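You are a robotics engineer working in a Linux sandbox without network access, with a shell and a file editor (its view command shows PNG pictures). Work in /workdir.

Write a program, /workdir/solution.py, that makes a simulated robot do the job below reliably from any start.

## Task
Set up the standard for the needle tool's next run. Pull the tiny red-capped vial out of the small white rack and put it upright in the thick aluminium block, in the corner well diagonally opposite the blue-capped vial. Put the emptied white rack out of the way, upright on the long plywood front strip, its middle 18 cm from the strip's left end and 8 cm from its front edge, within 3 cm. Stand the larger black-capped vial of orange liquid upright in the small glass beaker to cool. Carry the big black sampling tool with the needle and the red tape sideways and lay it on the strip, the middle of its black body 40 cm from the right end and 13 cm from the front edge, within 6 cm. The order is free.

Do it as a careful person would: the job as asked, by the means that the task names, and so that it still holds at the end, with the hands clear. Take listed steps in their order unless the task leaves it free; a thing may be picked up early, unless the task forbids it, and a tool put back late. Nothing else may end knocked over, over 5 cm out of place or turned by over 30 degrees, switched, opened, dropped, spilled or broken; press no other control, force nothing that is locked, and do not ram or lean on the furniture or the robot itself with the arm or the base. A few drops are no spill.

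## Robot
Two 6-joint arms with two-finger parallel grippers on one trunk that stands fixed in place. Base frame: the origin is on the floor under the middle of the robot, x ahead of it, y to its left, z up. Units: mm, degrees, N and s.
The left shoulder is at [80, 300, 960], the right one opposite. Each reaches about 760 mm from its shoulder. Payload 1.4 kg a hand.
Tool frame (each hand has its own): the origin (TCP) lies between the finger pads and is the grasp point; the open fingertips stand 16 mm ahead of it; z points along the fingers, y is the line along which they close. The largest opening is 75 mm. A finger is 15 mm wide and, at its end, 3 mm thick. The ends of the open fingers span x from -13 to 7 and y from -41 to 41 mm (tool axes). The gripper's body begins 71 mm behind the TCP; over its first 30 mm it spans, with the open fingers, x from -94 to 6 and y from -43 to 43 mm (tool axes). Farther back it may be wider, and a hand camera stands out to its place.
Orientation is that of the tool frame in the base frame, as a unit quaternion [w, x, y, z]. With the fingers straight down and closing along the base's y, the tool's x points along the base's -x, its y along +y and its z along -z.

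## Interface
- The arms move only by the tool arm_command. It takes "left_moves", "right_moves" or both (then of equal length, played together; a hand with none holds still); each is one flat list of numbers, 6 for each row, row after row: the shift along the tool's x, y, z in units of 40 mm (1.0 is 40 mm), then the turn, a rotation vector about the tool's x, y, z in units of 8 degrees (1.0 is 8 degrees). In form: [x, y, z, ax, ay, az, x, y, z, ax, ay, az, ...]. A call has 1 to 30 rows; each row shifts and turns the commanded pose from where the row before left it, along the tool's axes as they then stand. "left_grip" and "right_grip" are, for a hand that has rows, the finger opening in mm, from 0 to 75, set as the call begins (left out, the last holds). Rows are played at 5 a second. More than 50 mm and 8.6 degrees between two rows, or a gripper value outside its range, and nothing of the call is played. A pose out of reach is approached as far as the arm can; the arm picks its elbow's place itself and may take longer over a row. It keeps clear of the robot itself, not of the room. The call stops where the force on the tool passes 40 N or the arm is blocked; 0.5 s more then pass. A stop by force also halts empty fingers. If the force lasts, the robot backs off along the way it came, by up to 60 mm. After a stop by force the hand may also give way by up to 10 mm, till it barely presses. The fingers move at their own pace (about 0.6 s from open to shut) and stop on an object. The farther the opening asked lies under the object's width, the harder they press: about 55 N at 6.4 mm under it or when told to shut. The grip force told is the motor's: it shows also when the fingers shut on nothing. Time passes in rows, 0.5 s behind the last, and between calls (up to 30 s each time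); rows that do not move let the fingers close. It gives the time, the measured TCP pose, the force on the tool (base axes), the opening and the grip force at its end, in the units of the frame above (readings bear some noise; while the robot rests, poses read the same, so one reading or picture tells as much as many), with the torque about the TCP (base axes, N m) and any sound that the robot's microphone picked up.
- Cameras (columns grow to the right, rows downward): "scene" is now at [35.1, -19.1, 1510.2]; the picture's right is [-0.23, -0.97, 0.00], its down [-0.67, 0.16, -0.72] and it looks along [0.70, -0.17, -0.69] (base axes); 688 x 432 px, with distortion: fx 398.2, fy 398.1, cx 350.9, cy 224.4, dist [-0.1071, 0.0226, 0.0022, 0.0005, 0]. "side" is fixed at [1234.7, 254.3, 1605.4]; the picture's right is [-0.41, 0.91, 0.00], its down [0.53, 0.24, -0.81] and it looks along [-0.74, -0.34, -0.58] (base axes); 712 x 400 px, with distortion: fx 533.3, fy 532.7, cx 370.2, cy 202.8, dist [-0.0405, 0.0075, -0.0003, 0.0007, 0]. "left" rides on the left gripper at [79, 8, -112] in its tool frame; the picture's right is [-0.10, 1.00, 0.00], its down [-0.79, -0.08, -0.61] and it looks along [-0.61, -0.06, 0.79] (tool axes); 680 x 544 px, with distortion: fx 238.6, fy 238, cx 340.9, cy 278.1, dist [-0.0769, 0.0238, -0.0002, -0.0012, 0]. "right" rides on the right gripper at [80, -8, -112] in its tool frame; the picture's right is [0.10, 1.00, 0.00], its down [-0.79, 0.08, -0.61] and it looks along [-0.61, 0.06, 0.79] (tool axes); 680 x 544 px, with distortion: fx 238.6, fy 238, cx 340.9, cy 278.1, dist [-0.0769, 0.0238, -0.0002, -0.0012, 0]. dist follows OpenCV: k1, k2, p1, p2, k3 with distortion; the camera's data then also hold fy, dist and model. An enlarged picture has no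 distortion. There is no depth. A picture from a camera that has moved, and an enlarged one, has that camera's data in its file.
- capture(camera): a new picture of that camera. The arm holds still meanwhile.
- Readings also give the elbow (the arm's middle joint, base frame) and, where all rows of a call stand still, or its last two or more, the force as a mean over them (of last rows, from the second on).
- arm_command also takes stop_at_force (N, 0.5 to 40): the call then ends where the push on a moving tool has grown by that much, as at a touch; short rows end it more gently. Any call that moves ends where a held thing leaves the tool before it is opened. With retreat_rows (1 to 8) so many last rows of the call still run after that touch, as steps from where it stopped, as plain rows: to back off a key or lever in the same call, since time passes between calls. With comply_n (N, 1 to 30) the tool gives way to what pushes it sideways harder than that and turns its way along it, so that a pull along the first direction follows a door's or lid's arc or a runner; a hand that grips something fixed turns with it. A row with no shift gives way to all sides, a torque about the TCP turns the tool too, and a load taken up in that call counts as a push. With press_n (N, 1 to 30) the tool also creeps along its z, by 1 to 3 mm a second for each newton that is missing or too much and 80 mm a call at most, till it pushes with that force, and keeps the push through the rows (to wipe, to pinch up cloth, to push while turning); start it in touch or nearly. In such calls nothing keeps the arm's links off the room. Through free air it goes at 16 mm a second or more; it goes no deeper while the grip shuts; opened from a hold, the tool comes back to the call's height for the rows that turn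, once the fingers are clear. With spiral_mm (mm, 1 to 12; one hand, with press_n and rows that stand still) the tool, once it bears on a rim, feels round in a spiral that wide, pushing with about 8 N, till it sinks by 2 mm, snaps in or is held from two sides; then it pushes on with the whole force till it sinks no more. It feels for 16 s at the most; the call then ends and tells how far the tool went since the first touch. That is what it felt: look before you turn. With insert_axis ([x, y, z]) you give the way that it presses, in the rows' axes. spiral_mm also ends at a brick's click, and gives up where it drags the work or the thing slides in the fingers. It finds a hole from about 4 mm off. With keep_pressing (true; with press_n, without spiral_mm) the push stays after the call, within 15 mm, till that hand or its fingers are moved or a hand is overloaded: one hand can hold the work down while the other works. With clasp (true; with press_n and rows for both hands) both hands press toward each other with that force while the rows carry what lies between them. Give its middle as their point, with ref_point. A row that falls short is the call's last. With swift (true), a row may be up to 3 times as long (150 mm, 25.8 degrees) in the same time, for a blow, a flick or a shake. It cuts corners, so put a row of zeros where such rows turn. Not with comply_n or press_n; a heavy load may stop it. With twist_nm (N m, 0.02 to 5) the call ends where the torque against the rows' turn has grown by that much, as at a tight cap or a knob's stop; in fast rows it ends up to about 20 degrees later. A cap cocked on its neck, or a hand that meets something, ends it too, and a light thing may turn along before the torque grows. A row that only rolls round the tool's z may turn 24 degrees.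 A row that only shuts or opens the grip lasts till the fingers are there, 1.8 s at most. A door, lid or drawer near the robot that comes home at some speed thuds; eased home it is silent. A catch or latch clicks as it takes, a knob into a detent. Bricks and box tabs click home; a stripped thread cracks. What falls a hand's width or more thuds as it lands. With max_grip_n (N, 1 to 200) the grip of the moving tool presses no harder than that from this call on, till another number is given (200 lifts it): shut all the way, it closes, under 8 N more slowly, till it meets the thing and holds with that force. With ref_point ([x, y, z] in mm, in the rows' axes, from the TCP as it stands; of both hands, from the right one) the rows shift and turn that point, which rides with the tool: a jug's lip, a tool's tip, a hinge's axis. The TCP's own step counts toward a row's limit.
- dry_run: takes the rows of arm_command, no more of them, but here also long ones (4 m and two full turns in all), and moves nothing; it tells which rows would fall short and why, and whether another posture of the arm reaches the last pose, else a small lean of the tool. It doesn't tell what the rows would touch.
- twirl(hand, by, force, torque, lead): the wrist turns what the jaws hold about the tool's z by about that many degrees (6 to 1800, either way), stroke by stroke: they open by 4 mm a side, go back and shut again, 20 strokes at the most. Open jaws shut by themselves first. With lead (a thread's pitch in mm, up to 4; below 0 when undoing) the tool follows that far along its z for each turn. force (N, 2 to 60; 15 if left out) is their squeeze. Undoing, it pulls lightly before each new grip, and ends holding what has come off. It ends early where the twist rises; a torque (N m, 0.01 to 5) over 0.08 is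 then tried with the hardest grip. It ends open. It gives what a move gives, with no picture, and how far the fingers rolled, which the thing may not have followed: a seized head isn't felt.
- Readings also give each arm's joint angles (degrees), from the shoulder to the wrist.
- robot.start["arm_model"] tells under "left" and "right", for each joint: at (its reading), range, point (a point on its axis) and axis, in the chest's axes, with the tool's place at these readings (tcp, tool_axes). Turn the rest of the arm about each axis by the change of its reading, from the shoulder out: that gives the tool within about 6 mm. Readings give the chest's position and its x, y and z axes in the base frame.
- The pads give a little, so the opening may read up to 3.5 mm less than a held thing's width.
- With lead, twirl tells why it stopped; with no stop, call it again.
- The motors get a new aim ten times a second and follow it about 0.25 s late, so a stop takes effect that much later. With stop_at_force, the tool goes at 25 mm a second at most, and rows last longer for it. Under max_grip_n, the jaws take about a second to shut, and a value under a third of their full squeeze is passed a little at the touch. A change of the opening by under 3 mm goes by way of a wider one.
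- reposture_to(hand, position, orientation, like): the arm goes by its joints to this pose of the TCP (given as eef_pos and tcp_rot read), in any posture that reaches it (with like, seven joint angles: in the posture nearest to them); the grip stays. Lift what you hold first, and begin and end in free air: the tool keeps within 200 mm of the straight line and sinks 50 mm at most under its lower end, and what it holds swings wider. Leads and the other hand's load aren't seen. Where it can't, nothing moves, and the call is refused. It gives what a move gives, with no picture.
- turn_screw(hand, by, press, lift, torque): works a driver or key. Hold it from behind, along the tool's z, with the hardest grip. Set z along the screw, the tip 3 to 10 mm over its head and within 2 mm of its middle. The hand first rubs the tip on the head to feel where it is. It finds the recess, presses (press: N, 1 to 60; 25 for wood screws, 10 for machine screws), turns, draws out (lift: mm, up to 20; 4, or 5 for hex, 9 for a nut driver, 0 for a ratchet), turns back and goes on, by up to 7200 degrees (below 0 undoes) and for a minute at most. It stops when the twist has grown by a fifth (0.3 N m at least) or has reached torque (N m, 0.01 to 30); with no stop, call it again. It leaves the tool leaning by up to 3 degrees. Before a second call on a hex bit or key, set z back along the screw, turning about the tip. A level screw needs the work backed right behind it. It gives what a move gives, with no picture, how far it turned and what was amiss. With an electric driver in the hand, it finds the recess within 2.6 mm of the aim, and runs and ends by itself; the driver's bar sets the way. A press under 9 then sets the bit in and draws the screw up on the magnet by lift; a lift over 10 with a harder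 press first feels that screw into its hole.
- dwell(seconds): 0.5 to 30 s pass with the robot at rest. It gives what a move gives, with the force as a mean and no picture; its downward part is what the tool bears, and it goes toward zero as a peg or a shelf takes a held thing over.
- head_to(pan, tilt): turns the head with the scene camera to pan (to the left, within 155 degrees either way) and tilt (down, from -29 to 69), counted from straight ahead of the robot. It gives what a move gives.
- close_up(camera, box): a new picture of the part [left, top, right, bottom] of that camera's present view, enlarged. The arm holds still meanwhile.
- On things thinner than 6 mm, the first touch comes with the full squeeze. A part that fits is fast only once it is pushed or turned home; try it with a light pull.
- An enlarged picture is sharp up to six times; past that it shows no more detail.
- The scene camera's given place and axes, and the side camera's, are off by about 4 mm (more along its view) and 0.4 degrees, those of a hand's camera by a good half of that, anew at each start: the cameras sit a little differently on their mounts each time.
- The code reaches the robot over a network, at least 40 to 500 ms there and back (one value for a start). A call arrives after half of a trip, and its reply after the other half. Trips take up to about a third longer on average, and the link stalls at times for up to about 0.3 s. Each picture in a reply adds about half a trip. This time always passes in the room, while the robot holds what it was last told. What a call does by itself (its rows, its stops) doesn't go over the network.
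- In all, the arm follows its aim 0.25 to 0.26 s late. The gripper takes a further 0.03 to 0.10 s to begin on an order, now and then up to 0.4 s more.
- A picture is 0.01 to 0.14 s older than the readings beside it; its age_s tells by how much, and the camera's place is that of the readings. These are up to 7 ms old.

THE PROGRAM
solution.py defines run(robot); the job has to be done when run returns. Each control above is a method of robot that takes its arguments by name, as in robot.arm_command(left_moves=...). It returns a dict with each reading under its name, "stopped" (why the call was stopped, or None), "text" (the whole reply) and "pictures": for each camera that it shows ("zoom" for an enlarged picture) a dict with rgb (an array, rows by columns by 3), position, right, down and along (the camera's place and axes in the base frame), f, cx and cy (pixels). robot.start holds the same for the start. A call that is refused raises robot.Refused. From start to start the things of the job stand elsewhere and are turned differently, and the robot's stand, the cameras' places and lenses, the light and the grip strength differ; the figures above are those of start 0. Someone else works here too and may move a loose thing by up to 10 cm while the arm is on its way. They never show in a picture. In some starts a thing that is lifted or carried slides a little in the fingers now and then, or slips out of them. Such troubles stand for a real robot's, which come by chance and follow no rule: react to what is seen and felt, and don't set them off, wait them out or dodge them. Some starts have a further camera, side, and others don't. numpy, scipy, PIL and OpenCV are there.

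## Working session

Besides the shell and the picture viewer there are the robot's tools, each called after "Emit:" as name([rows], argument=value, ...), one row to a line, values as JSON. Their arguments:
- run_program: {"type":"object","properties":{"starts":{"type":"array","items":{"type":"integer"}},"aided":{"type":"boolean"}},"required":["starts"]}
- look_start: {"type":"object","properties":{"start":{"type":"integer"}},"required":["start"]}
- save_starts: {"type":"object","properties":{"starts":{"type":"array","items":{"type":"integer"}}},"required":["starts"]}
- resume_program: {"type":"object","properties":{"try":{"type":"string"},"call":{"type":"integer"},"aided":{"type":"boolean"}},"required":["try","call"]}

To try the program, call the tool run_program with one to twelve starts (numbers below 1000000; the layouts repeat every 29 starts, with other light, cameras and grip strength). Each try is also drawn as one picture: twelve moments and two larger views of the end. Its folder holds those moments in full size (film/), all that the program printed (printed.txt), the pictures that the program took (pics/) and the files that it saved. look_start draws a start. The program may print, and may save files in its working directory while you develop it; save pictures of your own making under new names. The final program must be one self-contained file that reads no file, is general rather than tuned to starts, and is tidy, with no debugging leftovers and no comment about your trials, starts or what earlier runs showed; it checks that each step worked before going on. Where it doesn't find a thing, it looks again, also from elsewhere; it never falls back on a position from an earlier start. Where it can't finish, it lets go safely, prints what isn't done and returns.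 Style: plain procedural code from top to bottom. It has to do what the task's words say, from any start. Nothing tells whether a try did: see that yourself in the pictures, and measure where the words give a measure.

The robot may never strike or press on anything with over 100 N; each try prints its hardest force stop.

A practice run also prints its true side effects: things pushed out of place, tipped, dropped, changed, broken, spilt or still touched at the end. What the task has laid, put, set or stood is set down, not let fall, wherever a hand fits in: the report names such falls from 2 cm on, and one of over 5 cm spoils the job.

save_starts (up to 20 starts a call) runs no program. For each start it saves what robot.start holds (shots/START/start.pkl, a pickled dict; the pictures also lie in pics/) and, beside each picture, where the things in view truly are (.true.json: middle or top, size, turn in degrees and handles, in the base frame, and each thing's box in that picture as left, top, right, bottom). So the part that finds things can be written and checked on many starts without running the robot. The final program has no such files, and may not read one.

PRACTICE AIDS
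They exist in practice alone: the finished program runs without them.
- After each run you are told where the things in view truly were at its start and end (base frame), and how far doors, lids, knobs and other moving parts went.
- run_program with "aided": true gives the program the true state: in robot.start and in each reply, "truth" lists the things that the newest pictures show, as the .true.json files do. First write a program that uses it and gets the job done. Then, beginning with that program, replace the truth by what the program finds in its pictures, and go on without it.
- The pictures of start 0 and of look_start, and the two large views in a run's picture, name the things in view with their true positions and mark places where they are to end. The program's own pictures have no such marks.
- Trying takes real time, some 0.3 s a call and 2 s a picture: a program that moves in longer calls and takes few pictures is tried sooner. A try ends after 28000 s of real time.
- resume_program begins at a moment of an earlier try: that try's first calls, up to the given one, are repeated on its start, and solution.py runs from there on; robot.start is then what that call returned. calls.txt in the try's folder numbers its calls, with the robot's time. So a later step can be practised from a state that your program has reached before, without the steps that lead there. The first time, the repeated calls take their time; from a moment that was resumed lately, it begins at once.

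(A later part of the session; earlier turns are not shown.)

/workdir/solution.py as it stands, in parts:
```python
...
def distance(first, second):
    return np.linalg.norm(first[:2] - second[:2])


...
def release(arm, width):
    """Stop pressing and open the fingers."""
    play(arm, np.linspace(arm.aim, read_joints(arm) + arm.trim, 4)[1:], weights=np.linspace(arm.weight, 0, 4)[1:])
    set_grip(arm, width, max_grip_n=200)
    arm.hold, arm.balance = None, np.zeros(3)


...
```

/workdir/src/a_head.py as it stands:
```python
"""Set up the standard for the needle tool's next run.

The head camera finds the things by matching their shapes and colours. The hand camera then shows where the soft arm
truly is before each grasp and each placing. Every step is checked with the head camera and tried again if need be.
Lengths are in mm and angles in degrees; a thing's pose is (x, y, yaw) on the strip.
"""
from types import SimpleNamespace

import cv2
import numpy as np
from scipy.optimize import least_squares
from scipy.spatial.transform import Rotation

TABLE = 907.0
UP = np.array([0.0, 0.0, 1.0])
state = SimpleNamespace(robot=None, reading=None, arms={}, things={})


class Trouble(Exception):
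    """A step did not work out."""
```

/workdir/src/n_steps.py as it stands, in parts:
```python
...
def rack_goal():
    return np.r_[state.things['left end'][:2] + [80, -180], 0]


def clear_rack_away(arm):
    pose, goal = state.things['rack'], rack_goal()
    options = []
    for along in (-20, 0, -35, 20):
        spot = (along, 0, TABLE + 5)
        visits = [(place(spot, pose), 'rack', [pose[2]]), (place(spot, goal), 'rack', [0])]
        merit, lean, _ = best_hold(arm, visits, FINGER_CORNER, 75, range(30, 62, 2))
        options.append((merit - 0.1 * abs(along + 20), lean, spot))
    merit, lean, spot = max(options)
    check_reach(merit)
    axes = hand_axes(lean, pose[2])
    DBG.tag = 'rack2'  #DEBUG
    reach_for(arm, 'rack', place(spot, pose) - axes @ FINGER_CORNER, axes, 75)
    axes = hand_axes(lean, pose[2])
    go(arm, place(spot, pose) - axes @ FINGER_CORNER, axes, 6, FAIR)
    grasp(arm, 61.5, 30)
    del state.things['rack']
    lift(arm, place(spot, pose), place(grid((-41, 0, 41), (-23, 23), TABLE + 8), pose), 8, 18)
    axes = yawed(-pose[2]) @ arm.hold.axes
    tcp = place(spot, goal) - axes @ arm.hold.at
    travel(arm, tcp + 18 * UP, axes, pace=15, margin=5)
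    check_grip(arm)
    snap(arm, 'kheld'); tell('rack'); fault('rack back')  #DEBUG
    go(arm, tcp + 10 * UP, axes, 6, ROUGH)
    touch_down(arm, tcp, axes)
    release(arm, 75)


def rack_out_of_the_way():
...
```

```bash
cd /workdir && sed -n 460,1040p solution.py; cat final.sh build.sh; ls src* 
```

```text
TOOL_BESIDE = np.concatenate([grid(xs, ys, z) for z in (TABLE, TOOL_TOP)
                              for xs, ys in (((-58, 78), (-140, -110, 75)), ((-35, 20), (-168, 100)))])
TOOL_RED = grid((-40, -20), (-140, -127), TOOL_TOP)
TOOL_BODY = [('dark', box((-46.5, 66), (-156, 88), TABLE, TOOL_TOP), ALL_ROUND)]
LOOKS = {
    'left end': strip_end(1),
    'right end': strip_end(-1),
    'rack': SimpleNamespace(
        yaws=np.arange(-90, 90, 3), likeness=0.53, share=0.75,
        marks=[('dark', 6, 0.3, 1, RACK_HOLES),
               ('blue', 0, 0.25, 1, grid((-45, -9, 9, 45), (-27, -9, 9, 27), RACK_TOP)),
               ('dark', 0, 1, -1, grid((-45, -9, 9, 45), (-27, -9, 9, 27), RACK_TOP)),
               ('blue', 0, 0.25, -1, np.r_[grid((-40, 0, 40), (-42, 42), TABLE + 8),
                                           grid((-62, 62), (-20, 0, 20), TABLE + 8)])],
        parts=[('dark', ring(hole, 6.3), ALL_ROUND) for hole in RACK_HOLES]),
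    'block': SimpleNamespace(
        yaws=np.arange(-90, 90, 3), likeness=0.75, share=0.35,
        marks=[('dark', 6, 0.3, 1, WELLS),
               ('dark', 6, 0.3, -0.4, np.r_[grid((-45, 45), (-45, -9, 9, 45), BLOCK_TOP),
                                            grid((-27, 27), (-63, 63), BLOCK_TOP)])],
        parts=[part for well in WELLS for part in (
            ('dark', ring(well, 6.9), NEAR_SIDE), ('light', ring(well, 6.9), FAR_SIDE),
            ('dark', ring(well - 0.8 * UP, 6.3), FAR_SIDE))]),
    'orange vial': SimpleNamespace(
        yaws=[0], likeness=0.4, share=0.7,
        marks=[('dark', 11, 1.0, 1, [[0, 0, GLASS_TOP - 6]]), ('orange', 11, 0.35, 1, [[0, 0, TABLE + 27]])],
        parts=[('dark', cylinder(0, 0, 10.1, GLASS_TOP - 9.9, GLASS_TOP), ALL_ROUND),
               ('orange', cylinder(0, 0, 10.2, TABLE + 21.7, TABLE + 31.15), ALL_ROUND)]),
    'beaker': SimpleNamespace(
        yaws=[0], likeness=0.55, share=0.6,
        marks=[('dark', 3, 0.2, 1, ring([0, 0, GLASS_TOP], 29, 16)),
               ('olive', 0, 0.15, 2, np.r_[ring([0, 0, BEAKER_FLOOR], 21, 12), ring([0, 0, BEAKER_FLOOR], 10, 4)]),
               ('bare', 0, 1, 1, ring([0, 0, BEAKER_FLOOR], 36, 16)),
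               ('olive', 0, 0.15, -1, ring([0, 0, BEAKER_FLOOR], 36, 16))],
        parts=[('dark', ring([0, 0, BEAKER_FLOOR], 23.7, 32), ALL_ROUND)]),
    'tool body': SimpleNamespace(
        yaws=np.arange(-180, 180, 3), likeness=0.5, share=0.1, parts=TOOL_BODY,
        marks=[('dark', 0, 1.3, 1, TOOL_DARK), ('dark', 0, 1.3, -1, TOOL_BESIDE), ('red', 0, 0.6, 1, TOOL_RED)]),
    'tool': SimpleNamespace(
        yaws=np.arange(-20, 20.1, 0.5), likeness=0.7, share=0.35,
        marks=[('light', 3, 0.4, 1, TOOL_SCREWS), ('red', 0, 0.6, 0.3, TOOL_RED)],
        parts=[('light', cylinder(u, v, 2.7, z - 0.8, z + 0.3), ALL_ROUND) for u, v, z in TOOL_SCREWS]),
}


# ---------------------------------------------------------------- finding things in pictures

def plywood_colour(view, logs):
    """The usual colour of the yellowish pixels on the bench before the robot."""
    rows, columns = np.mgrid[:logs.shape[0]:5, :logs.shape[1]:5].reshape(2, -1)
    sample, spots = logs[rows, columns], on_level(view, np.c_[columns, rows], TABLE)
    red, green, blue = sample.T
    yellowish = (abs(red - green - 0.08) < 0.15) & (abs(green - blue - 0.3) < 0.17) & (green > 4.7)
    for chosen in (yellowish & (abs(spots[:, 0] - 620) < 150) & (abs(spots[:, 1]) < 700), yellowish):
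        if chosen.sum() > 60:
            return np.median(sample[chosen & (green >= np.quantile(green[chosen], 0.3))], 0)
    return np.log([240, 220, 170], dtype=np.float32)


def colour(view, name):
    """How strongly each pixel has a colour, as a log ratio to the plywood in the same picture."""
    if not hasattr(view, 'tints'):
        logs = np.log(cv2.GaussianBlur(view.rgb.astype(np.float32), (0, 0), 0.7) + 15)
        red, green, blue = np.moveaxis(logs - plywood_colour(view, logs), 2, 0)
        light = (red + green + blue) / 3
        unlike = np.hypot(red - green, 0.8 * (green - blue))
        view.tints = {'light': light, 'dark': -light, 'red': red - green, 'orange': red - blue, 'blue': blue - red,
                      'wood': np.clip(1.3 - 5 * unlike - np.maximum(abs(light) - 0.4, 0) * 2, 0, 1),
                      'bare': np.clip(2 - 8 * abs(light), 0, 1) * (unlike < 0.2),
                      'olive': np.clip(np.minimum(-light - 0.08, 1.0 + light), 0, 1) * (unlike < 0.2)}
    return view.tints[name]


def sampled(image, pixels, outside=0.0):
    pixels = pixels.astype(np.float32)
    return cv2.remap(image, pixels[..., 0], pixels[..., 1], cv2.INTER_LINEAR, borderValue=outside)


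def mark_map(view, tint, radius, full, plane, step):
    """How well each point of a level plane shows a mark, from -1 to 1."""
    flat = sampled(colour(view, tint), project(view, plane))
    if not radius:
        return np.clip(flat / full, 0, 1)
    reach = int(1.5 * radius / step) + 1
    away = step * np.hypot(*np.mgrid[-reach:reach + 1, -reach:reach + 1])
    inner, outer = away <= 0.8 * radius, (away > 1.1 * radius) & (away <= 1.5 * radius + step / 2)
    return np.clip(cv2.filter2D(flat, -1, inner / inner.sum() - outer / outer.sum()) / full, -1, 1)


def search(view, marks, xs, ys, yaws, step):
    """Yield the likeliest poses (x, y, yaw) of a thing within ranges of x and y, each with a score from 0 to 1."""
    margin = int(max(np.linalg.norm(np.array(mark[4])[:, :2], axis=1).max() + 2 * mark[1] for mark in marks) / step) + 2
    rows, columns = int((xs[1] - xs[0]) / step) + 1, int((ys[1] - ys[0]) / step) + 1
    x, y = np.meshgrid(xs[0] + step * np.arange(-margin, rows + margin),
                       ys[0] + step * np.arange(-margin, columns + margin), indexing='ij')
    layers = []
    for tint, radius, full, weight, points in marks:
        points = np.array(points, float)
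        for height in np.unique(points[:, 2]):
            layer = mark_map(view, tint, radius, full, np.dstack([x, y, np.full_like(x, height)]), step)
            layers.append((weight / len(points) * layer, points[points[:, 2] == height]))
    scores = np.zeros((len(yaws), rows, columns), np.float32)
    for score, yaw in zip(scores, yaws):
        for layer, points in layers:
            for i, j in np.rint(place(points, (0, 0, yaw))[:, :2] / step).astype(int) + margin:
                score += layer[i:i + rows, j:j + columns]
    best, apart = scores.max(0) / sum(max(mark[3], 0) for mark in marks), int(20 / step)
    for _ in range(8):
        i, j = np.unravel_index(best.argmax(), best.shape)
        yield np.array([xs[0] + step * i, ys[0] + step * j, yaws[scores[:, i, j].argmax()]], float), best[i, j]
        best[max(i - apart, 0):i + apart, max(j - apart, 0):j + apart] = -1


def outline(view, corners, facing, pose, rise):
    """Points along the outline of a convex part in a picture, in the thing's frame, with their outward normals."""
    pixels = project(view, place(corners, pose) - rise * UP)
    hull = cv2.convexHull(pixels.astype(np.float32), returnPoints=False)[:, 0]
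    points, normals = [], []
    for a, b in zip(hull, np.roll(hull, -1)):
        side = pixels[b] - pixels[a]
        count = int(min(np.linalg.norm(side) / 9, 150)) + 1
        shares = (np.arange(count)[:, None] + 0.5) / count
        points += list(corners[a] + shares * (corners[b] - corners[a]))
        normals += [np.array([side[1], -side[0]]) / max(np.linalg.norm(side), 1e-6)] * count
    points, normals = np.array(points), np.array(normals)
    middle = corners.mean(0)
    toward = ((view.position - place(middle, pose)) @ yawed(pose[2]))[:2]
    outward = (points - middle)[:, :2]
    cosine = outward @ toward / (np.linalg.norm(outward, axis=1) * np.linalg.norm(toward) + 1e-9)
    wanted = (cosine >= facing[0]) & (cosine <= facing[1])
    return points[wanted], normals[wanted]


def align(view, parts, pose, spans, step, rise=0.0):
    """The shift of a thing, within spans along x, y and z, at which its outlines show the most contrast."""
    xs, ys, zs = (np.arange(-span, span + 0.1, step, dtype=np.float32) for span in spans)
    shifts = np.stack(np.meshgrid(xs, ys, zs), -1).reshape(-1, len(ys), 1, 3)
    score = -2e-5 * (shifts[..., 0, :] ** 2).sum(-1)
    for tint, corners, facing in parts:
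        points, normals = outline(view, corners, facing, pose, rise)
        some = np.linspace(0, len(points) - 1, min(len(points), max(3, 120 // len(parts)))).astype(int)
        pixels = project(view, place(points[some], pose) - rise * UP + shifts).reshape(len(shifts), -1, 2)
        scale = view.focal[0] / np.linalg.norm(place(corners[0], pose) - view.position)
        across = np.tile(normals[some], (len(ys), 1)) * 0.9 * scale
        contrast = sampled(colour(view, tint), pixels - across) - sampled(colour(view, tint), pixels + across)
        score += np.clip(contrast / 0.4, -0.5, 1).reshape(*score.shape, -1).mean(-1) / len(parts)
    return shifts.reshape(-1, 3)[score.argmax()]


def edges(view, parts, pose, rise, reach):
    """Near each outline point, the place where the part's colour falls off most steeply."""
    found = []
    steps = np.linspace(-1, 1, 41)
    height, width = view.rgb.shape[:2]
    for tint, corners, facing in parts:
        points, normals = outline(view, corners, facing, pose, rise)
        if not len(points):
            continue
        there = place(points, pose) - rise * UP
        pixels = project(view, there)
        scale = view.focal[0] / np.maximum((there - view.position) @ view.axes[2], 20)
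        span = np.maximum(reach * scale, 3)
        track = pixels[:, None] + (steps[:, None] * span[:, None, None]) * normals[:, None]
        across = 1.2 * normals[:, None]
        fall = sampled(colour(view, tint), track - across) - sampled(colour(view, tint), track + across)
        peak = (fall * (1 - 0.5 * steps ** 2)).argmax(1)
        near = np.maximum(fall - 0.7 * fall[np.arange(len(peak)), peak, None], 0)
        near = near * (abs(steps - steps[peak, None]) * span[:, None] < 3)
        shift = span * (near @ steps) / (near.sum(1) + 1e-9)
        inside = np.all((track > 2) & (track < [width - 3, height - 3]), axis=(1, 2))
        found.append(np.c_[points, normals, pixels + shift[:, None] * normals, scale, fall.max(1)][inside])
    return np.concatenate(found)


def fit(view, parts, pose, rise=0.0, free=(1, 1, 1, 1), reaches=(3, 2, 1.2, 1)):
    """Fit the parts' outlines to the picture. Gives the pose, the camera's missing height, and the share that fits."""
    values, free = np.r_[pose, rise].astype(float), np.array(free, bool)
    share = 0.0
    for reach in reaches:
        found = edges(view, parts, values[:3], values[3], reach)
        if len(found) < 12:
            return values[:3], values[3], 0.0
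        points, normals, pixels, scale, strength = found[:, :3], found[:, 3:5], found[:, 5:7], found[:, 7], found[:, 8]
        weight = np.clip(strength / 0.15, 0, 1)

        def misfit(change):
            trial = values.copy()
            trial[free] += change
            gaps = ((project(view, place(points, trial) - trial[3] * UP) - pixels) * normals).sum(1)
            return gaps / np.maximum(0.2 * reach * scale, 0.6)

        change = least_squares(lambda c: np.r_[np.sqrt(weight) * misfit(c), 0.1 * c], np.zeros(free.sum()),
                               loss='cauchy').x
        share = np.mean((abs(misfit(change)) < 2) & (strength > 0.06))
        values[free] += change
    return values[:3], values[3], share


# ---------------------------------------------------------------- where the things are

def extent(parts, pose):
    return place(np.concatenate([corners for _, corners, _ in parts]), pose)


def strip_ranges():
    left, right = state.things['left end'], state.things['right end']
    return (left[0], left[0] + STRIP_DEPTH), (right[1], left[1])


def find_in(view, name, xs, ys):
    """Search a head camera's view for a thing. Gives its pose, or None."""
    look = LOOKS[name]
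    step = 3.0 if name == 'tool body' or 'end' in name else 2.0
    reaches = (3, 2) if len(look.parts) > 2 else (8, 5, 3)
    if 'end' in name:
        # In shade the strip's top edge may pass for its bottom edge, so the fit begins wide enough to take in both.
        reaches = (36, 30, 15) + reaches
    for pose, score in search(view, look.marks, xs, ys, look.yaws, step):
        if score < look.likeness:
            break
        if name in ('rack', 'beaker') and distance(pose, state.things['block']) < 65:
            continue
        pose, _, share = fit(view, look.parts, pose, free=(1, 1, len(look.yaws) > 1, 0), reaches=reaches)
        # The beaker's glass is as faint as a shadow, so its score and its outline are judged together.
        needed = 1.3 - score if name == 'beaker' else look.share
        if share > needed:
            return pose
    return None


def find(names, aims, ranges=None):
    """Look for things with the head camera, from one direction after another, and note their poses."""
    missing = list(names)
    for aim in aims:
        view = head_look([600, aim, TABLE])
        for name in list(missing):
            pose = find_in(view, name, *(ranges or strip_ranges()))
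            if pose is not None:
                state.things[name] = pose
                missing.remove(name)
        if not missing:
            return view
    raise Trouble('the %s is not to be seen' % missing[0])


def find_strip():
    for aim in (350, 500, 200, 650):
        left = find_in(head_look([600, aim, TABLE]), 'left end', (300, 700), (250, 900))
        if left is None:
            continue
        x, y = left[0], left[1] - STRIP_LENGTH
        right = find_in(head_look([600, -aim, TABLE]), 'right end', (x - 20, x + 20), (y - 45, y + 45))
        if right is not None:
            state.things.update({'left end': left, 'right end': right})
            return
    raise Trouble('the strip is not to be seen')


def find_small(*names):
    return find(names, state.things['left end'][1] - np.array([300, 500, 100, 700]))


def find_tool():
    """Find the tool's black body, then its exact pose from its screw heads."""
    look = LOOKS['tool']
    for aims in ((600, 400), (400, 800), (800, 1000), (200, 1000)):
        view = find(['tool body'], state.things['right end'][1] + np.array(aims))
        rough = state.things.pop('tool body')
        view = enlarge(view, extent(TOOL_BODY, rough), 1.4)
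        xs, ys = rough[:2, None] + [-45, 45]
        pose, score = next(search(view, look.marks, xs, ys, rough[2] + look.yaws, 1.0))
        if score > look.likeness:
            state.things['tool'] = fit(view, look.parts, pose, free=(1, 1, 1, 0), reaches=(2, 1.5))[0]
            return
    raise Trouble('the tool is not to be seen clearly')


def inspect(name):
    """An enlarged view of a thing from the head camera, with the thing's pose as that view shows it."""
    look, pose = LOOKS[name], state.things[name]
    corners = extent(look.parts, pose)
    view = enlarge(head_look(corners.mean(0)), np.r_[corners, corners + 25 * UP], 1.3)
    shift = align(view, look.parts, pose, (7, 7, 7), 1)
    seen_at, rise, _ = fit(view, look.parts, pose + shift * [1, 1, 0], -shift[2], (1, 1, 1, 0), (2, 1.5, 1))
    view.position = view.position + np.r_[pose[:2] - seen_at[:2], rise]
    return view


def sight(arm, name, wide=False):
    """See a thing with the hand camera, and learn from it where the hand truly is."""
    pose, look = state.things[name], LOOKS[name]
    # From close by, the tool's screw heads are seen too flatly to tell how far ahead they are.
    shows_range = wide or name != 'tool'
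    free = (shows_range, 1, len(look.yaws) > 1, 1)
    spans, step = ((36, 36, 24), 2) if wide else ((7 * shows_range, 7, 7), 1)
    view = hand_look(arm)
    shift = align(view, look.parts + (TOOL_BODY if name == 'tool' else []), pose, spans, step)
    seen_at, rise, share = fit(view, look.parts, pose + shift * [1, 1, 0], -shift[2], free, (2, 1.5))
    if name != 'beaker':
        corners = extent(look.parts, seen_at) - rise * UP
        view = enlarge(view, np.r_[corners, corners + 25 * UP] if name in ('rack', 'block') else corners, 1.15)
        shift = align(view, look.parts, seen_at, (5, 5, 5), 1, rise) if wide and name == 'tool' else np.zeros(3)
        seen_at, rise = seen_at + shift * [1, 1, 0], rise - shift[2]
        seen_at, rise, share = fit(view, look.parts, seen_at, rise, free, (2, 1.2, 1, 0.7))
    correction = np.r_[pose[:2] - seen_at[:2], rise]
    if name == 'beaker':
        # The size of its faint floor is a poor gauge of height, so only the direction to it is used.
        way = place([0, 0, BEAKER_FLOOR], pose) - correction - view.position
        correction = correction - way * rise / way[2]
    if share < min(look.share, 0.6) or np.abs((arm.shift + correction)[:2]).max() > 40:
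        arm.misses += 1
        raise Trouble('the %s is not where it was' % name)
    arm.shift, arm.misses = arm.shift + correction, 0
    pose[2] = seen_at[2]


def elsewhere(arm):
    """An offset for the hand's next look, so that after a miss it looks from another place."""
    return np.array([(0, 0, 0), (-10, 15, 8), (-10, -15, 8), (5, 0, 20), (-20, 0, 0)][arm.misses % 5])


def strongest(view, tint, points):
    """Which of the points shows a colour most, and how strongly."""
    around = np.asarray(points)[:, None] + ring([0, 0, 0], 4.5, 12)
    strength = np.median(sampled(colour(view, tint), project(view, around)), axis=1)
    return strength.argmax(), strength.max()


# ---------------------------------------------------------------- choosing how to hold the hand

# Outlines on the table as rounded boxes: middle (x, y), half sizes (x, y), rounding, and the top's height.
BULK = {
    'rack': [(0, 0, 49, 31, 0, RACK_TOP)],
    'block': [(0, 0, 43, 64, 0, BLOCK_TOP)],
    'orange vial': [(0, 0, 0, 0, 11, GLASS_TOP)],
    'beaker': [(0, 0, 0, 0, 33, GLASS_TOP + 7)],
    'tool': [(10, -34, 57, 122, 0, TOOL_TOP + 7), (0, 0, 43, 56, 0, TOOL_TOP + 35), (63, -63, 33, 13, 0, TOOL_TOP + 22),
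             (-64, 20, 18, 45, 0, TOOL_TOP), (51, -205, 0, 50, 4, TABLE + 28)],
}


def hand_spheres(arm, width):
    """The parts of the hand that hang lowest, as spheres (x, y, z, radius) in tool axes."""
    fingers = [(x, side * (width / 2 + thick), z, 1) for side in (-1, 1)
               for z, bulge, back in ((16, 3, -6), (0, 7, -22), (-20, 15, -42), (-40, 24, -56), (-60, 28, -56))
               for thick in (0, bulge) for x in (6, back)]
    body = [(x, y, z, 2) for x in (6, -45, -94) for y in (-43, 0, 43) for z in (-71, -101)]
    stalk = [(x, 8 * arm.side * x / 87, -126, 7) for x in (20, 40, 60)]
    return np.array(fingers + body + stalk + [(87, 8 * arm.side, -122, 18)], float)


def gap_to(points, name):
    local = (points - place([0, 0, 0], state.things[name])) @ yawed(state.things[name][2])
    gaps = []
    for x, y, half_x, half_y, rounding, top in BULK[name]:
        beside = np.linalg.norm(np.maximum(abs(local[:, :2] - [x, y]) - [half_x, half_y], 0), axis=1) - rounding
        above = local[:, 2] - top
        gaps.append(np.where((beside > 0) & (above > 0), np.hypot(beside, above), np.maximum(beside, above)))
    return np.min(gaps, 0)


def clearance(arm, tcp, axes, width, target):
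    """How far the hand keeps from the strip and from all things; its fingers may come close to the target."""
    spheres = hand_spheres(arm, width)
    points, behind = tcp + spheres[:, :3] @ axes.T, spheres[:, 2] < -50
    gaps = [(np.maximum(points[:, 2] - TABLE, state.things['left end'][0] - points[:, 0]) - spheres[:, 3])[behind]]
    for name in BULK:
        if name in state.things:
            gaps.append((gap_to(points, name) - spheres[:, 3])[behind | (name != target)])
    return np.concatenate(gaps).min()


def sight_line(arm, tcp, axes, point):
    """How far the hand camera's line of sight to a point passes from the beaker."""
    camera = tcp + axes @ [79, 8 * arm.side, -112]
    return gap_to(camera + np.linspace(0, 1, 20)[:, None] * (point - camera), 'beaker').min()


def bearing(arm, point):
    return np.degrees(np.arctan2(point[1] - arm.root[1], point[0] - arm.root[0]))


def best_heading(arm, point, target, headings, held_at, lean, width):
    """How well the hand can bring one of its points to a point in the room, and with which heading."""
    straight = bearing(arm, point)
    options = [(-np.inf, straight)]
    for heading in headings or straight + np.arange(-48, 49, 2):
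        axes = hand_axes(lean, heading)
        tcp = point - axes @ held_at
        if reachable(arm, tcp, axes, MAX_STRETCH - 3) and reachable(arm, tcp + 30 * UP, axes):
            merit = min(clearance(arm, tcp, axes, width, target), 16) - 0.06 * abs(heading - straight)
            if target == 'block':
                merit += 0.4 * min(sight_line(arm, tcp + 20 * UP, axes, point - 11 * UP), 16)
            options.append((merit, heading))
    return max(options)


def best_hold(arm, visits, held_at, width, leans):
    """The merit, lean and first heading of the hold that best suits all visits (point, target, headings or None)."""
    options = []
    for lean in leans:
        merits, headings = zip(*(best_heading(arm, *visit, held_at, lean, width) for visit in visits))
        options.append((min(merits) + 0.3 * sum(merits) - 0.1 * abs(lean - 45), lean, headings[0]))
    return max(options)


def check_reach(merit):
    if not np.isfinite(merit):
        raise Trouble('it is out of reach')


def within_reach(arm, tcp, axes):
    """The same pose, with the fingers leaning forward as much more as the arm needs to get there."""
    for extra in range(25):
        leaned = turn(extra * np.cross(level_ahead(axes), UP)) @ axes
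        if reachable(arm, tcp, leaned):
            return tcp, leaned
    raise Trouble('a pose is out of reach')


def free_way(arm, tcp, axes):
    """How far the hand and its load keep from all things."""
    gaps = [clearance(arm, tcp, axes, opening(arm), None)]
    if arm.hold and arm.hold.radius:
        load = tcp + arm.hold.body @ axes.T
        gaps += [gap_to(load, name).min() - arm.hold.radius for name in BULK if name in state.things]
    return min(gaps)


def travel(arm, tcp, axes, grip=None, pace=22, margin=12):
    """Go up, across and down to a pose, no higher than it takes to clear everything."""
    start, start_axes = true_pose(arm)
    tcp, axes = within_reach(arm, tcp, axes)
    shares = np.linspace(0, 1, int(np.linalg.norm(tcp - start) / 15) + 3)
    for height in np.arange(min(start[2], tcp[2], TABLE + 249), TABLE + 250, 6):
        poses = [within_reach(arm, np.maximum(start + s * (tcp - start), [-np.inf, -np.inf, height]),
                              start_axes @ turn(s * turn_of(start_axes.T @ axes))) for s in shares]
        if min(free_way(arm, *pose) for pose in poses) > margin:
            break
    waypoints = [*line(arm, (start, start_axes), poses[0]), *(joints_for(arm, *pose) for pose in poses),
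                 *line(arm, poses[-1], (tcp, axes))]
    run_through(arm, np.array(waypoints) + arm.trim, pace, grip, rest=3)


# ---------------------------------------------------------------- taking and setting down

FINGER_CORNER = np.array([6.0, 0, 16])


def unfold(arm, point):
    if true_pose(arm)[0][2] > TABLE + 200:
        swing(arm, folded(bearing(arm, point)))


def calibrate(arm):
    """Learn how the hand camera sits on its mount, from the fingertips seen against bare plywood."""
    end = state.things[arm.name + ' end']
    for inward in (0, 60, -30, 120):
        tcp = np.array([end[0] - 20, end[1] - arm.side * (inward + (100 if arm.side > 0 else 200)), TABLE + 100])
        unfold(arm, tcp)
        travel(arm, tcp, hand_axes(12, 0 if arm.side > 0 else -15), grip=65)
        tcp, axes = true_pose(arm)
        parts = fingertips(opening(arm))
        view = enlarge(hand_view(arm, take(arm.name)), tcp + extent(parts, (0, 0, 0)) @ axes.T, 1.3)
        view.position, view.axes = (view.position - tcp) @ axes, view.axes @ axes
        shift = align(view, parts, np.zeros(3), (11, 11, 11), 0.8)
        pose, rise, share = fit(view, parts, shift * [1, 1, 0], -shift[2], (1, 1, 0, 1), (1.5, 1, 0.7, 0.5))
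        if share > 0.5:
            arm.mount = np.r_[pose[:2], -rise]
            return


def reach_for(arm, name, tcp, axes, width):
    """Bring the open fingers just over a grasp pose, steering by the hand camera."""
    unfold(arm, tcp)
    travel(arm, tcp + 65 * UP - 30 * level_ahead(axes) + elsewhere(arm), axes, width)
    sight(arm, name, wide=True)
    go(arm, *within_reach(arm, tcp + 25 * UP, axes), 12, ROUGH)
    sight(arm, name)


def holds(arm):
    return arm.hold is not None and abs(opening(arm) - arm.hold.width) < 2.5


def check_grip(arm):
    if not holds(arm):
        raise Trouble('the fingers do not hold it')


def grasp(arm, width, force):
    arm.hold = SimpleNamespace(width=width, radius=0, origin=read_joints(arm), to_put_back=False)
    set_grip(arm, 0, max_grip_n=force)
    check_grip(arm)


def lift(arm, point, body, radius, height):
    """Note where a point of the held thing and the spheres of its body lie in the hand, and raise it."""
    tcp, axes = true_pose(arm)
    hold = arm.hold
    hold.at, hold.axes, hold.to_put_back = (point - tcp) @ axes * [1, 0, 1], axes, True
    hold.body, hold.radius = (np.array(body) - tcp) @ axes, radius
    move(arm, *within_reach(arm, tcp + height * UP, axes), 5)
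    check_grip(arm)


def bring_over(arm, name, spot, rise, back):
    """Carry a vial over a spot of a thing and sight the thing, finding it anew if need be. Gives the hand's axes."""
    hold = arm.hold
    for attempt in range(3):
        if attempt:
            aside = place([-20, -100, TABLE + 140], state.things['left end'])
            travel(arm, aside, yawed(-heading_of(hold.axes)) @ hold.axes, pace=15)
            find_small(name)
        point = place(spot, state.things[name])
        merit, heading = best_heading(arm, point, name, None, hold.at, lean_of(hold.axes), hold.width + 18)
        check_reach(merit)
        axes = yawed(heading - heading_of(hold.axes)) @ hold.axes
        travel(arm, point - axes @ hold.at + rise * UP - back * level_ahead(axes) + elsewhere(arm), axes, pace=15)
        check_grip(arm)
        try:
            sight(arm, name, wide=True)
            return axes
        except Trouble as trouble:
            print('Looking again: %s.' % trouble)
    raise Trouble('the %s is not to be seen from the hand' % name)


def touch_down(arm, tcp, axes):
    """Lower the load until a light press moves it no further. Gives how far above the given pose it stands."""
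    for deeper in (3, 8, 13, 18):
        move(arm, tcp - deeper * UP, axes, 3)
        bear(arm, -0.5)
        height = true_pose(arm)[0][2]
        bear(arm, -1.2)
        if height - true_pose(arm)[0][2] < 1.5:
            return true_pose(arm)[0][2] - tcp[2]
        bear(arm, 0)
    raise Trouble('the load finds nothing to stand on')


def lay_down(arm):
    """Hand the load's weight over to the strip, and press it flat if it has tipped in the fingers."""
    for weight in (0, -2, -4, -6):
        bear(arm, weight)
        if true_pose(arm)[0][2] < true_pose(arm, arm.hold.origin)[0][2] + 4:
            break
    bear(arm, 0)


def release(arm, width):
    """Stop pressing and open the fingers."""
    play(arm, np.linspace(arm.aim, read_joints(arm) + arm.trim, 4)[1:], weights=np.linspace(arm.weight, 0, 4)[1:])
    set_grip(arm, width, max_grip_n=200)
    arm.hold, arm.balance = None, np.zeros(3)


def back_off(arm):
    tcp, axes = true_pose(arm)
    if tcp[2] < TABLE + 130:
        move(arm, *within_reach(arm, tcp + 45 * UP - 14 * level_ahead(axes), axes), 8)


def withdraw(arm):
    """Set down whatever the hand still holds, a light thing where it came from, and take the arm out of the way."""
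    if holds(arm) and arm.hold.to_put_back:
        arm.hold.to_put_back = False
        tcp, axes = true_pose(arm, arm.hold.origin)
        travel(arm, tcp + 20 * UP, axes, pace=12, margin=3)
        settle(arm, *within_reach(arm, tcp + 20 * UP, axes), FAIR)
        touch_down(arm, tcp, axes)
    elif holds(arm):
        lay_down(arm)
    if arm.hold:
        release(arm, min(max(opening(arm), arm.hold.width) + 12, 75))
    back_off(arm)
    park(arm)


# ---------------------------------------------------------------- the orange vial

#!/bin/bash
cd /workdir; cat src/[a-x]_*.py src/z_run.py | grep -v '#DEBUG$' | python -c "
import sys,re
s=sys.stdin.read(); s=re.sub(r'\n{4,}','\n\n\n',s); s=re.sub(r'\n+\n# -----','\n\n\n# -----',s); open('solution.py','w').write(s.rstrip()+'\n')"
python -m py_compile solution.py && wc -l solution.py
#!/bin/bash
# build.sh [experiment file]
cd /workdir; cat src/[a-x]_*.py src/y_debug.py ${1:-src/z_run.py} > solution.py; python -m py_compile solution.py && wc -l solution.py
a_head.py
b_geom.py
c_move.py
d_cam.py
e_models.py
f_match.py
g_find.py
h_plan.py
m_hold.py
n_steps.py
o_tool.py
y_debug.py
z_run.py
```

View /tmp/m.png

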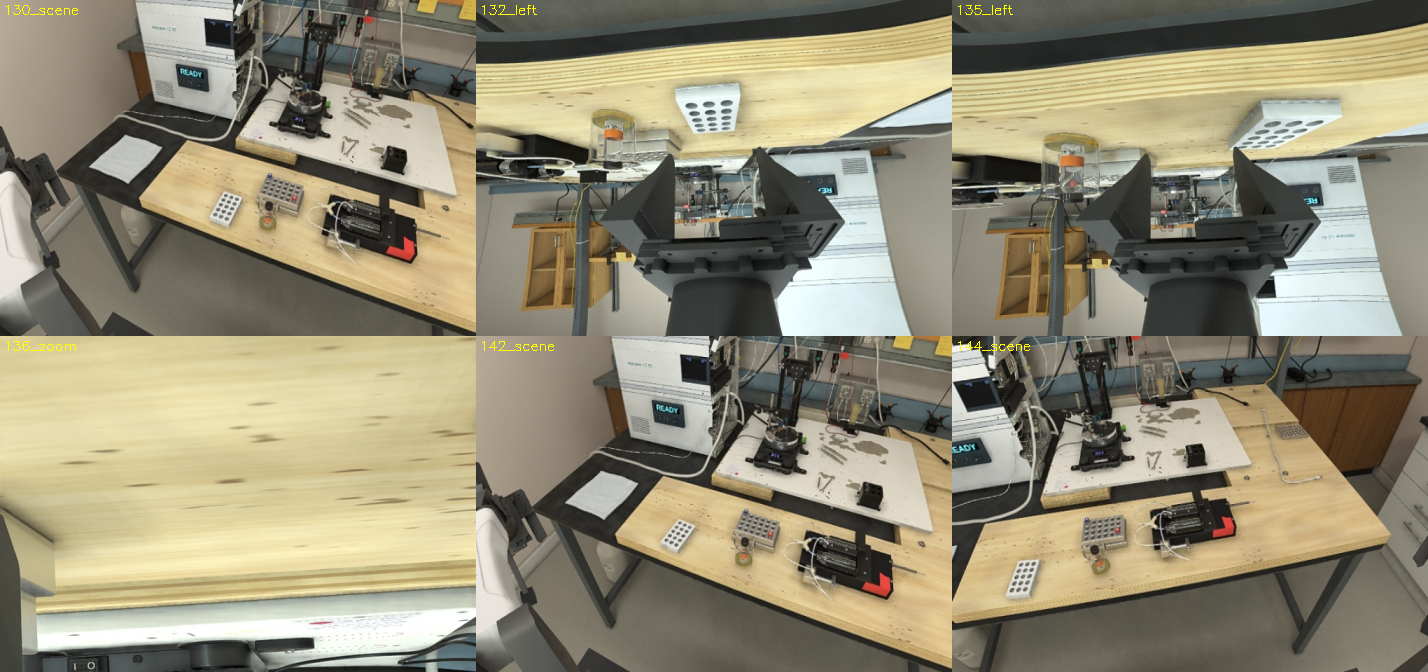

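```bash
cd /workdir && for f in runs/04[0-9]_start*/printed.txt runs/03[0-9]_start*/printed.txt; do grep -H -E "^(Trouble|Looking|Not done|Nothing)" $f; done | sed 's#runs/##; s#/printed.txt##' | cut -c1-170; grep -n "rack_out_of_the_way" -A4 src/*.py | head -30; grep -n "state = \|state.robot, " src/*.py
```

```text
043_start13:Trouble with putting the emptied rack away: the rack is not where it was.
045_start141:Trouble with laying the sampling tool aside: the tool is not where it was.
045_start143:Trouble with moving the red-capped vial to the block: the block is not where it was.
046_start150:Looking again: the beaker is not where it was.
046_start150:Looking again: the beaker is not where it was.
046_start150:Looking again: the beaker is not where it was.
046_start150:Trouble with standing the orange vial in the beaker: the beaker is not to be seen from the hand.
046_start152:Trouble with moving the red-capped vial to the block: the block is not where it was.
046_start156:Trouble with laying the sampling tool aside: stopped in row 8 (right hand): the held thing left the tool; the commanded pose is now the measured one.
048_start159:Trouble with putting the emptied rack away: the rack is not where it was.
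048_start161:Trouble with putting the emptied rack away: stopped in row 8 (left hand): the held thing left the tool; the commanded pose is now the measured one.
048_start161:Trouble with putting the emptied rack away: the rack is not where it was.
049_start173:Trouble with putting the emptied rack away: the rack is not where it was.
049_start175:Trouble with putting the emptied rack away: stopped in row 30 (left hand): the held thing left the tool; the commanded pose is now the measured one.
049_start177:Trouble with laying the sampling tool aside: stopped in row 11 (right hand): the held thing left the tool; the commanded pose is now the measured one.
049_start183:Trouble with putting the emptied rack away: stopped in row 8 (left hand): the held thing left the tool; the commanded pose is now the measured one.
049_start183:Trouble with laying the sampling tool aside: stopped in row 10 (right hand): the held thing left the tool; the commanded pose is now the measured one.
049_start183:Trouble with laying the sampling tool aside: stopped in row 20 (right hand): the held thing left the tool; the commanded pose is now the measured one.
049_start185:Trouble with putting the emptied rack away: the rack is not where it was.
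030_start27:Trouble with putting the emptied rack away: the rack is not where it was.
030_start28:Trouble with putting the emptied rack away: stopped in row 11 (left hand): the held thing left the tool; the commanded pose is now the measured one.
030_start28:Trouble with putting the emptied rack away: the rack is not where it was.
030_start36:Trouble with laying the sampling tool aside: stopped in row 10 (right hand): the held thing left the tool; the commanded pose is now the measured one.
033_start115:Trouble with moving the red-capped vial to the block: a pose is out of reach.
033_start116:Trouble with putting the emptied rack away: the rack is not where it was.
033_start121:Trouble with putting the emptied rack away: the rack is not where it was.
034_start115:Trouble with putting the emptied rack away: the rack is not where it was.
039_start104:Trouble with laying the sampling tool aside: stopped in row 9 (right hand): the held thing left the tool; the commanded pose is now the measured one.
039_start12:Trouble with putting the emptied rack away: stopped in row 8 (left hand): the held thing left the tool; the commanded pose is now the measured one.
039_start13:Trouble with moving the red-capped vial to the block: the vial does not go into the rack.
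039_start13:Trouble with moving the red-capped vial to the block: the red-capped vial is not in the rack.
039_start13:Trouble with moving the red-capped vial to the block: the red-capped vial is not in the rack.
039_start13:Trouble with moving the red-capped vial to the block: the red-capped vial is not in the rack.
039_start13:Trouble with moving the red-capped vial to the block: the red-capped vial is not in the rack.
039_start13:Trouble with laying the sampling tool aside: the tool is not where it was.
039_start13:Trouble with laying the sampling tool aside: the tool is not where it was.
039_start13:Trouble with laying the sampling tool aside: the tool is not where it was.
039_start13:Trouble with laying the sampling tool aside: the tool is not where it was.
039_start13:Trouble with laying the sampling tool aside: the tool is not where it was.
039_start13:Not done: moving the red-capped vial to the block; putting the emptied rack away; laying the sampling tool aside.
src/n_steps.py:157:def rack_out_of_the_way():
src/n_steps.py-158-    find_small('rack')
src/n_steps.py-159-    return distance(state.things['rack'], rack_goal()) < 18
--
src/z_run.py:45:            ('putting the emptied rack away', left, clear_rack_away, rack_out_of_the_way),
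src/z_run.py-46-            ('laying the sampling tool aside', right, carry_tool, tool_laid_aside)]
src/z_run.py-47-    jobs = jobs[ONLY]  #DEBUG
src/z_run.py-48-    failed = {}
src/z_run.py-49-    # The second pass makes sure that everything still holds at the end.
src/a_head.py:16:state = SimpleNamespace(robot=None, reading=None, arms={}, things={})
src/y_debug.py:29:    state.robot, state.reading = robot, robot.start
src/z_run.py:35:    state.robot, state.reading, state.things = robot, robot.start, {}
```

```bash
cd /workdir && python - <<'E'
import re
def sub(p,a,b):
    s=open(p).read(); assert s.count(a)==1,(p,a,s.count(a)); open(p,'w').write(s.replace(a,b))
sub('src/a_head.py',"arms={}, things={})","arms={}, things={}, rack_set_down=False)")
sub('src/n_steps.py',"""    release(arm, 75)
""","""    release(arm, 75)
    state.rack_set_down = True
""")
sub('src/n_steps.py',"    return distance(state.things['rack'], rack_goal()) < 18","    return state.rack_set_down and distance(state.things['rack'], rack_goal()) < 18")
sub('src/z_run.py',"    state.robot, state.reading, state.things = robot, robot.start, {}","    state.robot, state.reading, state.things, state.rack_set_down = robot, robot.start, {}, False")
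E
./final.sh; diff solution.py old/final_5.py; cp solution.py old/final_6.py; cp -r src old/src_final_6
```

```text
1341 solution.py
16c16
< state = SimpleNamespace(robot=None, reading=None, arms={}, things={}, rack_set_down=False)
---
> state = SimpleNamespace(robot=None, reading=None, arms={}, things={})
1177d1176
<     state.rack_set_down = True
1182c1181
<     return state.rack_set_down and distance(state.things['rack'], rack_goal()) < 18
---
>     return distance(state.things['rack'], rack_goal()) < 18
1323c1322
<     state.robot, state.reading, state.things, state.rack_set_down = robot, robot.start, {}, False
---
>     state.robot, state.reading, state.things = robot, robot.start, {}
```

Emit:
run_program(starts=[173])

```text
start 173: the program ran to its end; ended at 317 s after 160 calls; force stops 0; side effects: none; picture: runs/050_start173/film.png
truly, at the start (base frame, mm): red-capped standard vial middle [467.0, 293.0, 926.0], turned -90.0 degrees; front right well of the vial block top [573.0, 95.0, 926.0], turned -90.0 degrees; reaction vial middle [480.0, 220.0, 942.0], turned -90.0 degrees; small beaker middle [503.0, 149.0, 944.0], turned 157.0 degrees; white vial rack middle [503.0, 275.0, 915.0], turned -90.0 degrees; plywood front strip top [571.0, -85.0, 907.0], turned -90.0 degrees; needle sampling tool middle [567.0, -144.0, 948.0], turned 0.0 degrees; vial cap middle [467.0, 293.0, 942.0], turned -90.0 degrees; reaction vial cap middle [480.0, 220.0, 975.0], turned -90.0 degrees; syringe plunger middle [514.0, -93.0, 931.0], slid to 0.0 (shut 0.0, open 30.0); solvent vial middle [550.0, -87.0, 961.0], turned 0.0 degrees; aluminum vial block middle [600.0, 140.0, 927.0], turned -90.0 degrees; sample vial middle [627.0, 185.0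, 942.0], turned -90.0 degrees; vial cap middle [627.0, 185.0, 958.0], turned -90.0 degrees; solvent vial cap middle [550.0, -81.0, 961.0], turned 0.0 degrees; solvent vial middle [603.0, -87.0, 961.0], turned 0.0 degrees
truly, at the end (base frame, mm): front right well of the vial block top [573.0, 95.0, 926.0], turned -90.0 degrees; reaction vial middle [504.0, 149.0, 946.0], turned -91.0 degrees; small beaker middle [503.0, 149.0, 944.0], turned 157.0 degrees; white vial rack middle [521.0, 369.0, 915.0], turned -90.0 degrees; plywood front strip top [571.0, -85.0, 907.0], turned -90.0 degrees; needle sampling tool middle [551.0, -349.0, 948.0], turned 0.0 degrees; syringe plunger middle [499.0, -297.0, 931.0], slid to 0.0 (shut 0.0, open 30.0); solvent vial middle [537.0, -292.0, 961.0], turned 0.0 degrees
truly, parts that move: syringe plunger slides from 0 (shut) to 30 (open) mm: 0 at the start, 0 to 0 on the way, 0 at the end
All is done.
```

```bash
cd /workdir && cmp solution.py old/final_6.py && echo same; ls runs | sed 's/.*start//' | sort -n | uniq | tr '\n' ' '; ls runs | tail -3
```

```text
same
0 1 2 3 4 5 6 7 8 9 10 11 12 13 14 15 16 17 18 19 20 21 22 23 24 25 26 27 28 29 34 36 42 43 45 49 71 100 101 102 103 104 105 106 107 108 109 110 111 112 113 114 115 116 117 118 119 120 121 122 123 124 125 126 127 128 129 130 131 132 133 134 135 136 137 138 139 140 141 142 143 144 145 146 147 148 149 150 151 152 153 154 155 156 157 158 159 160 161 162 163 164 165 166 167 168 170 172 173 174 175 176 177 178 179 180 181 182 183 184 185 192 049_start185
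049_start192
050_start173
```

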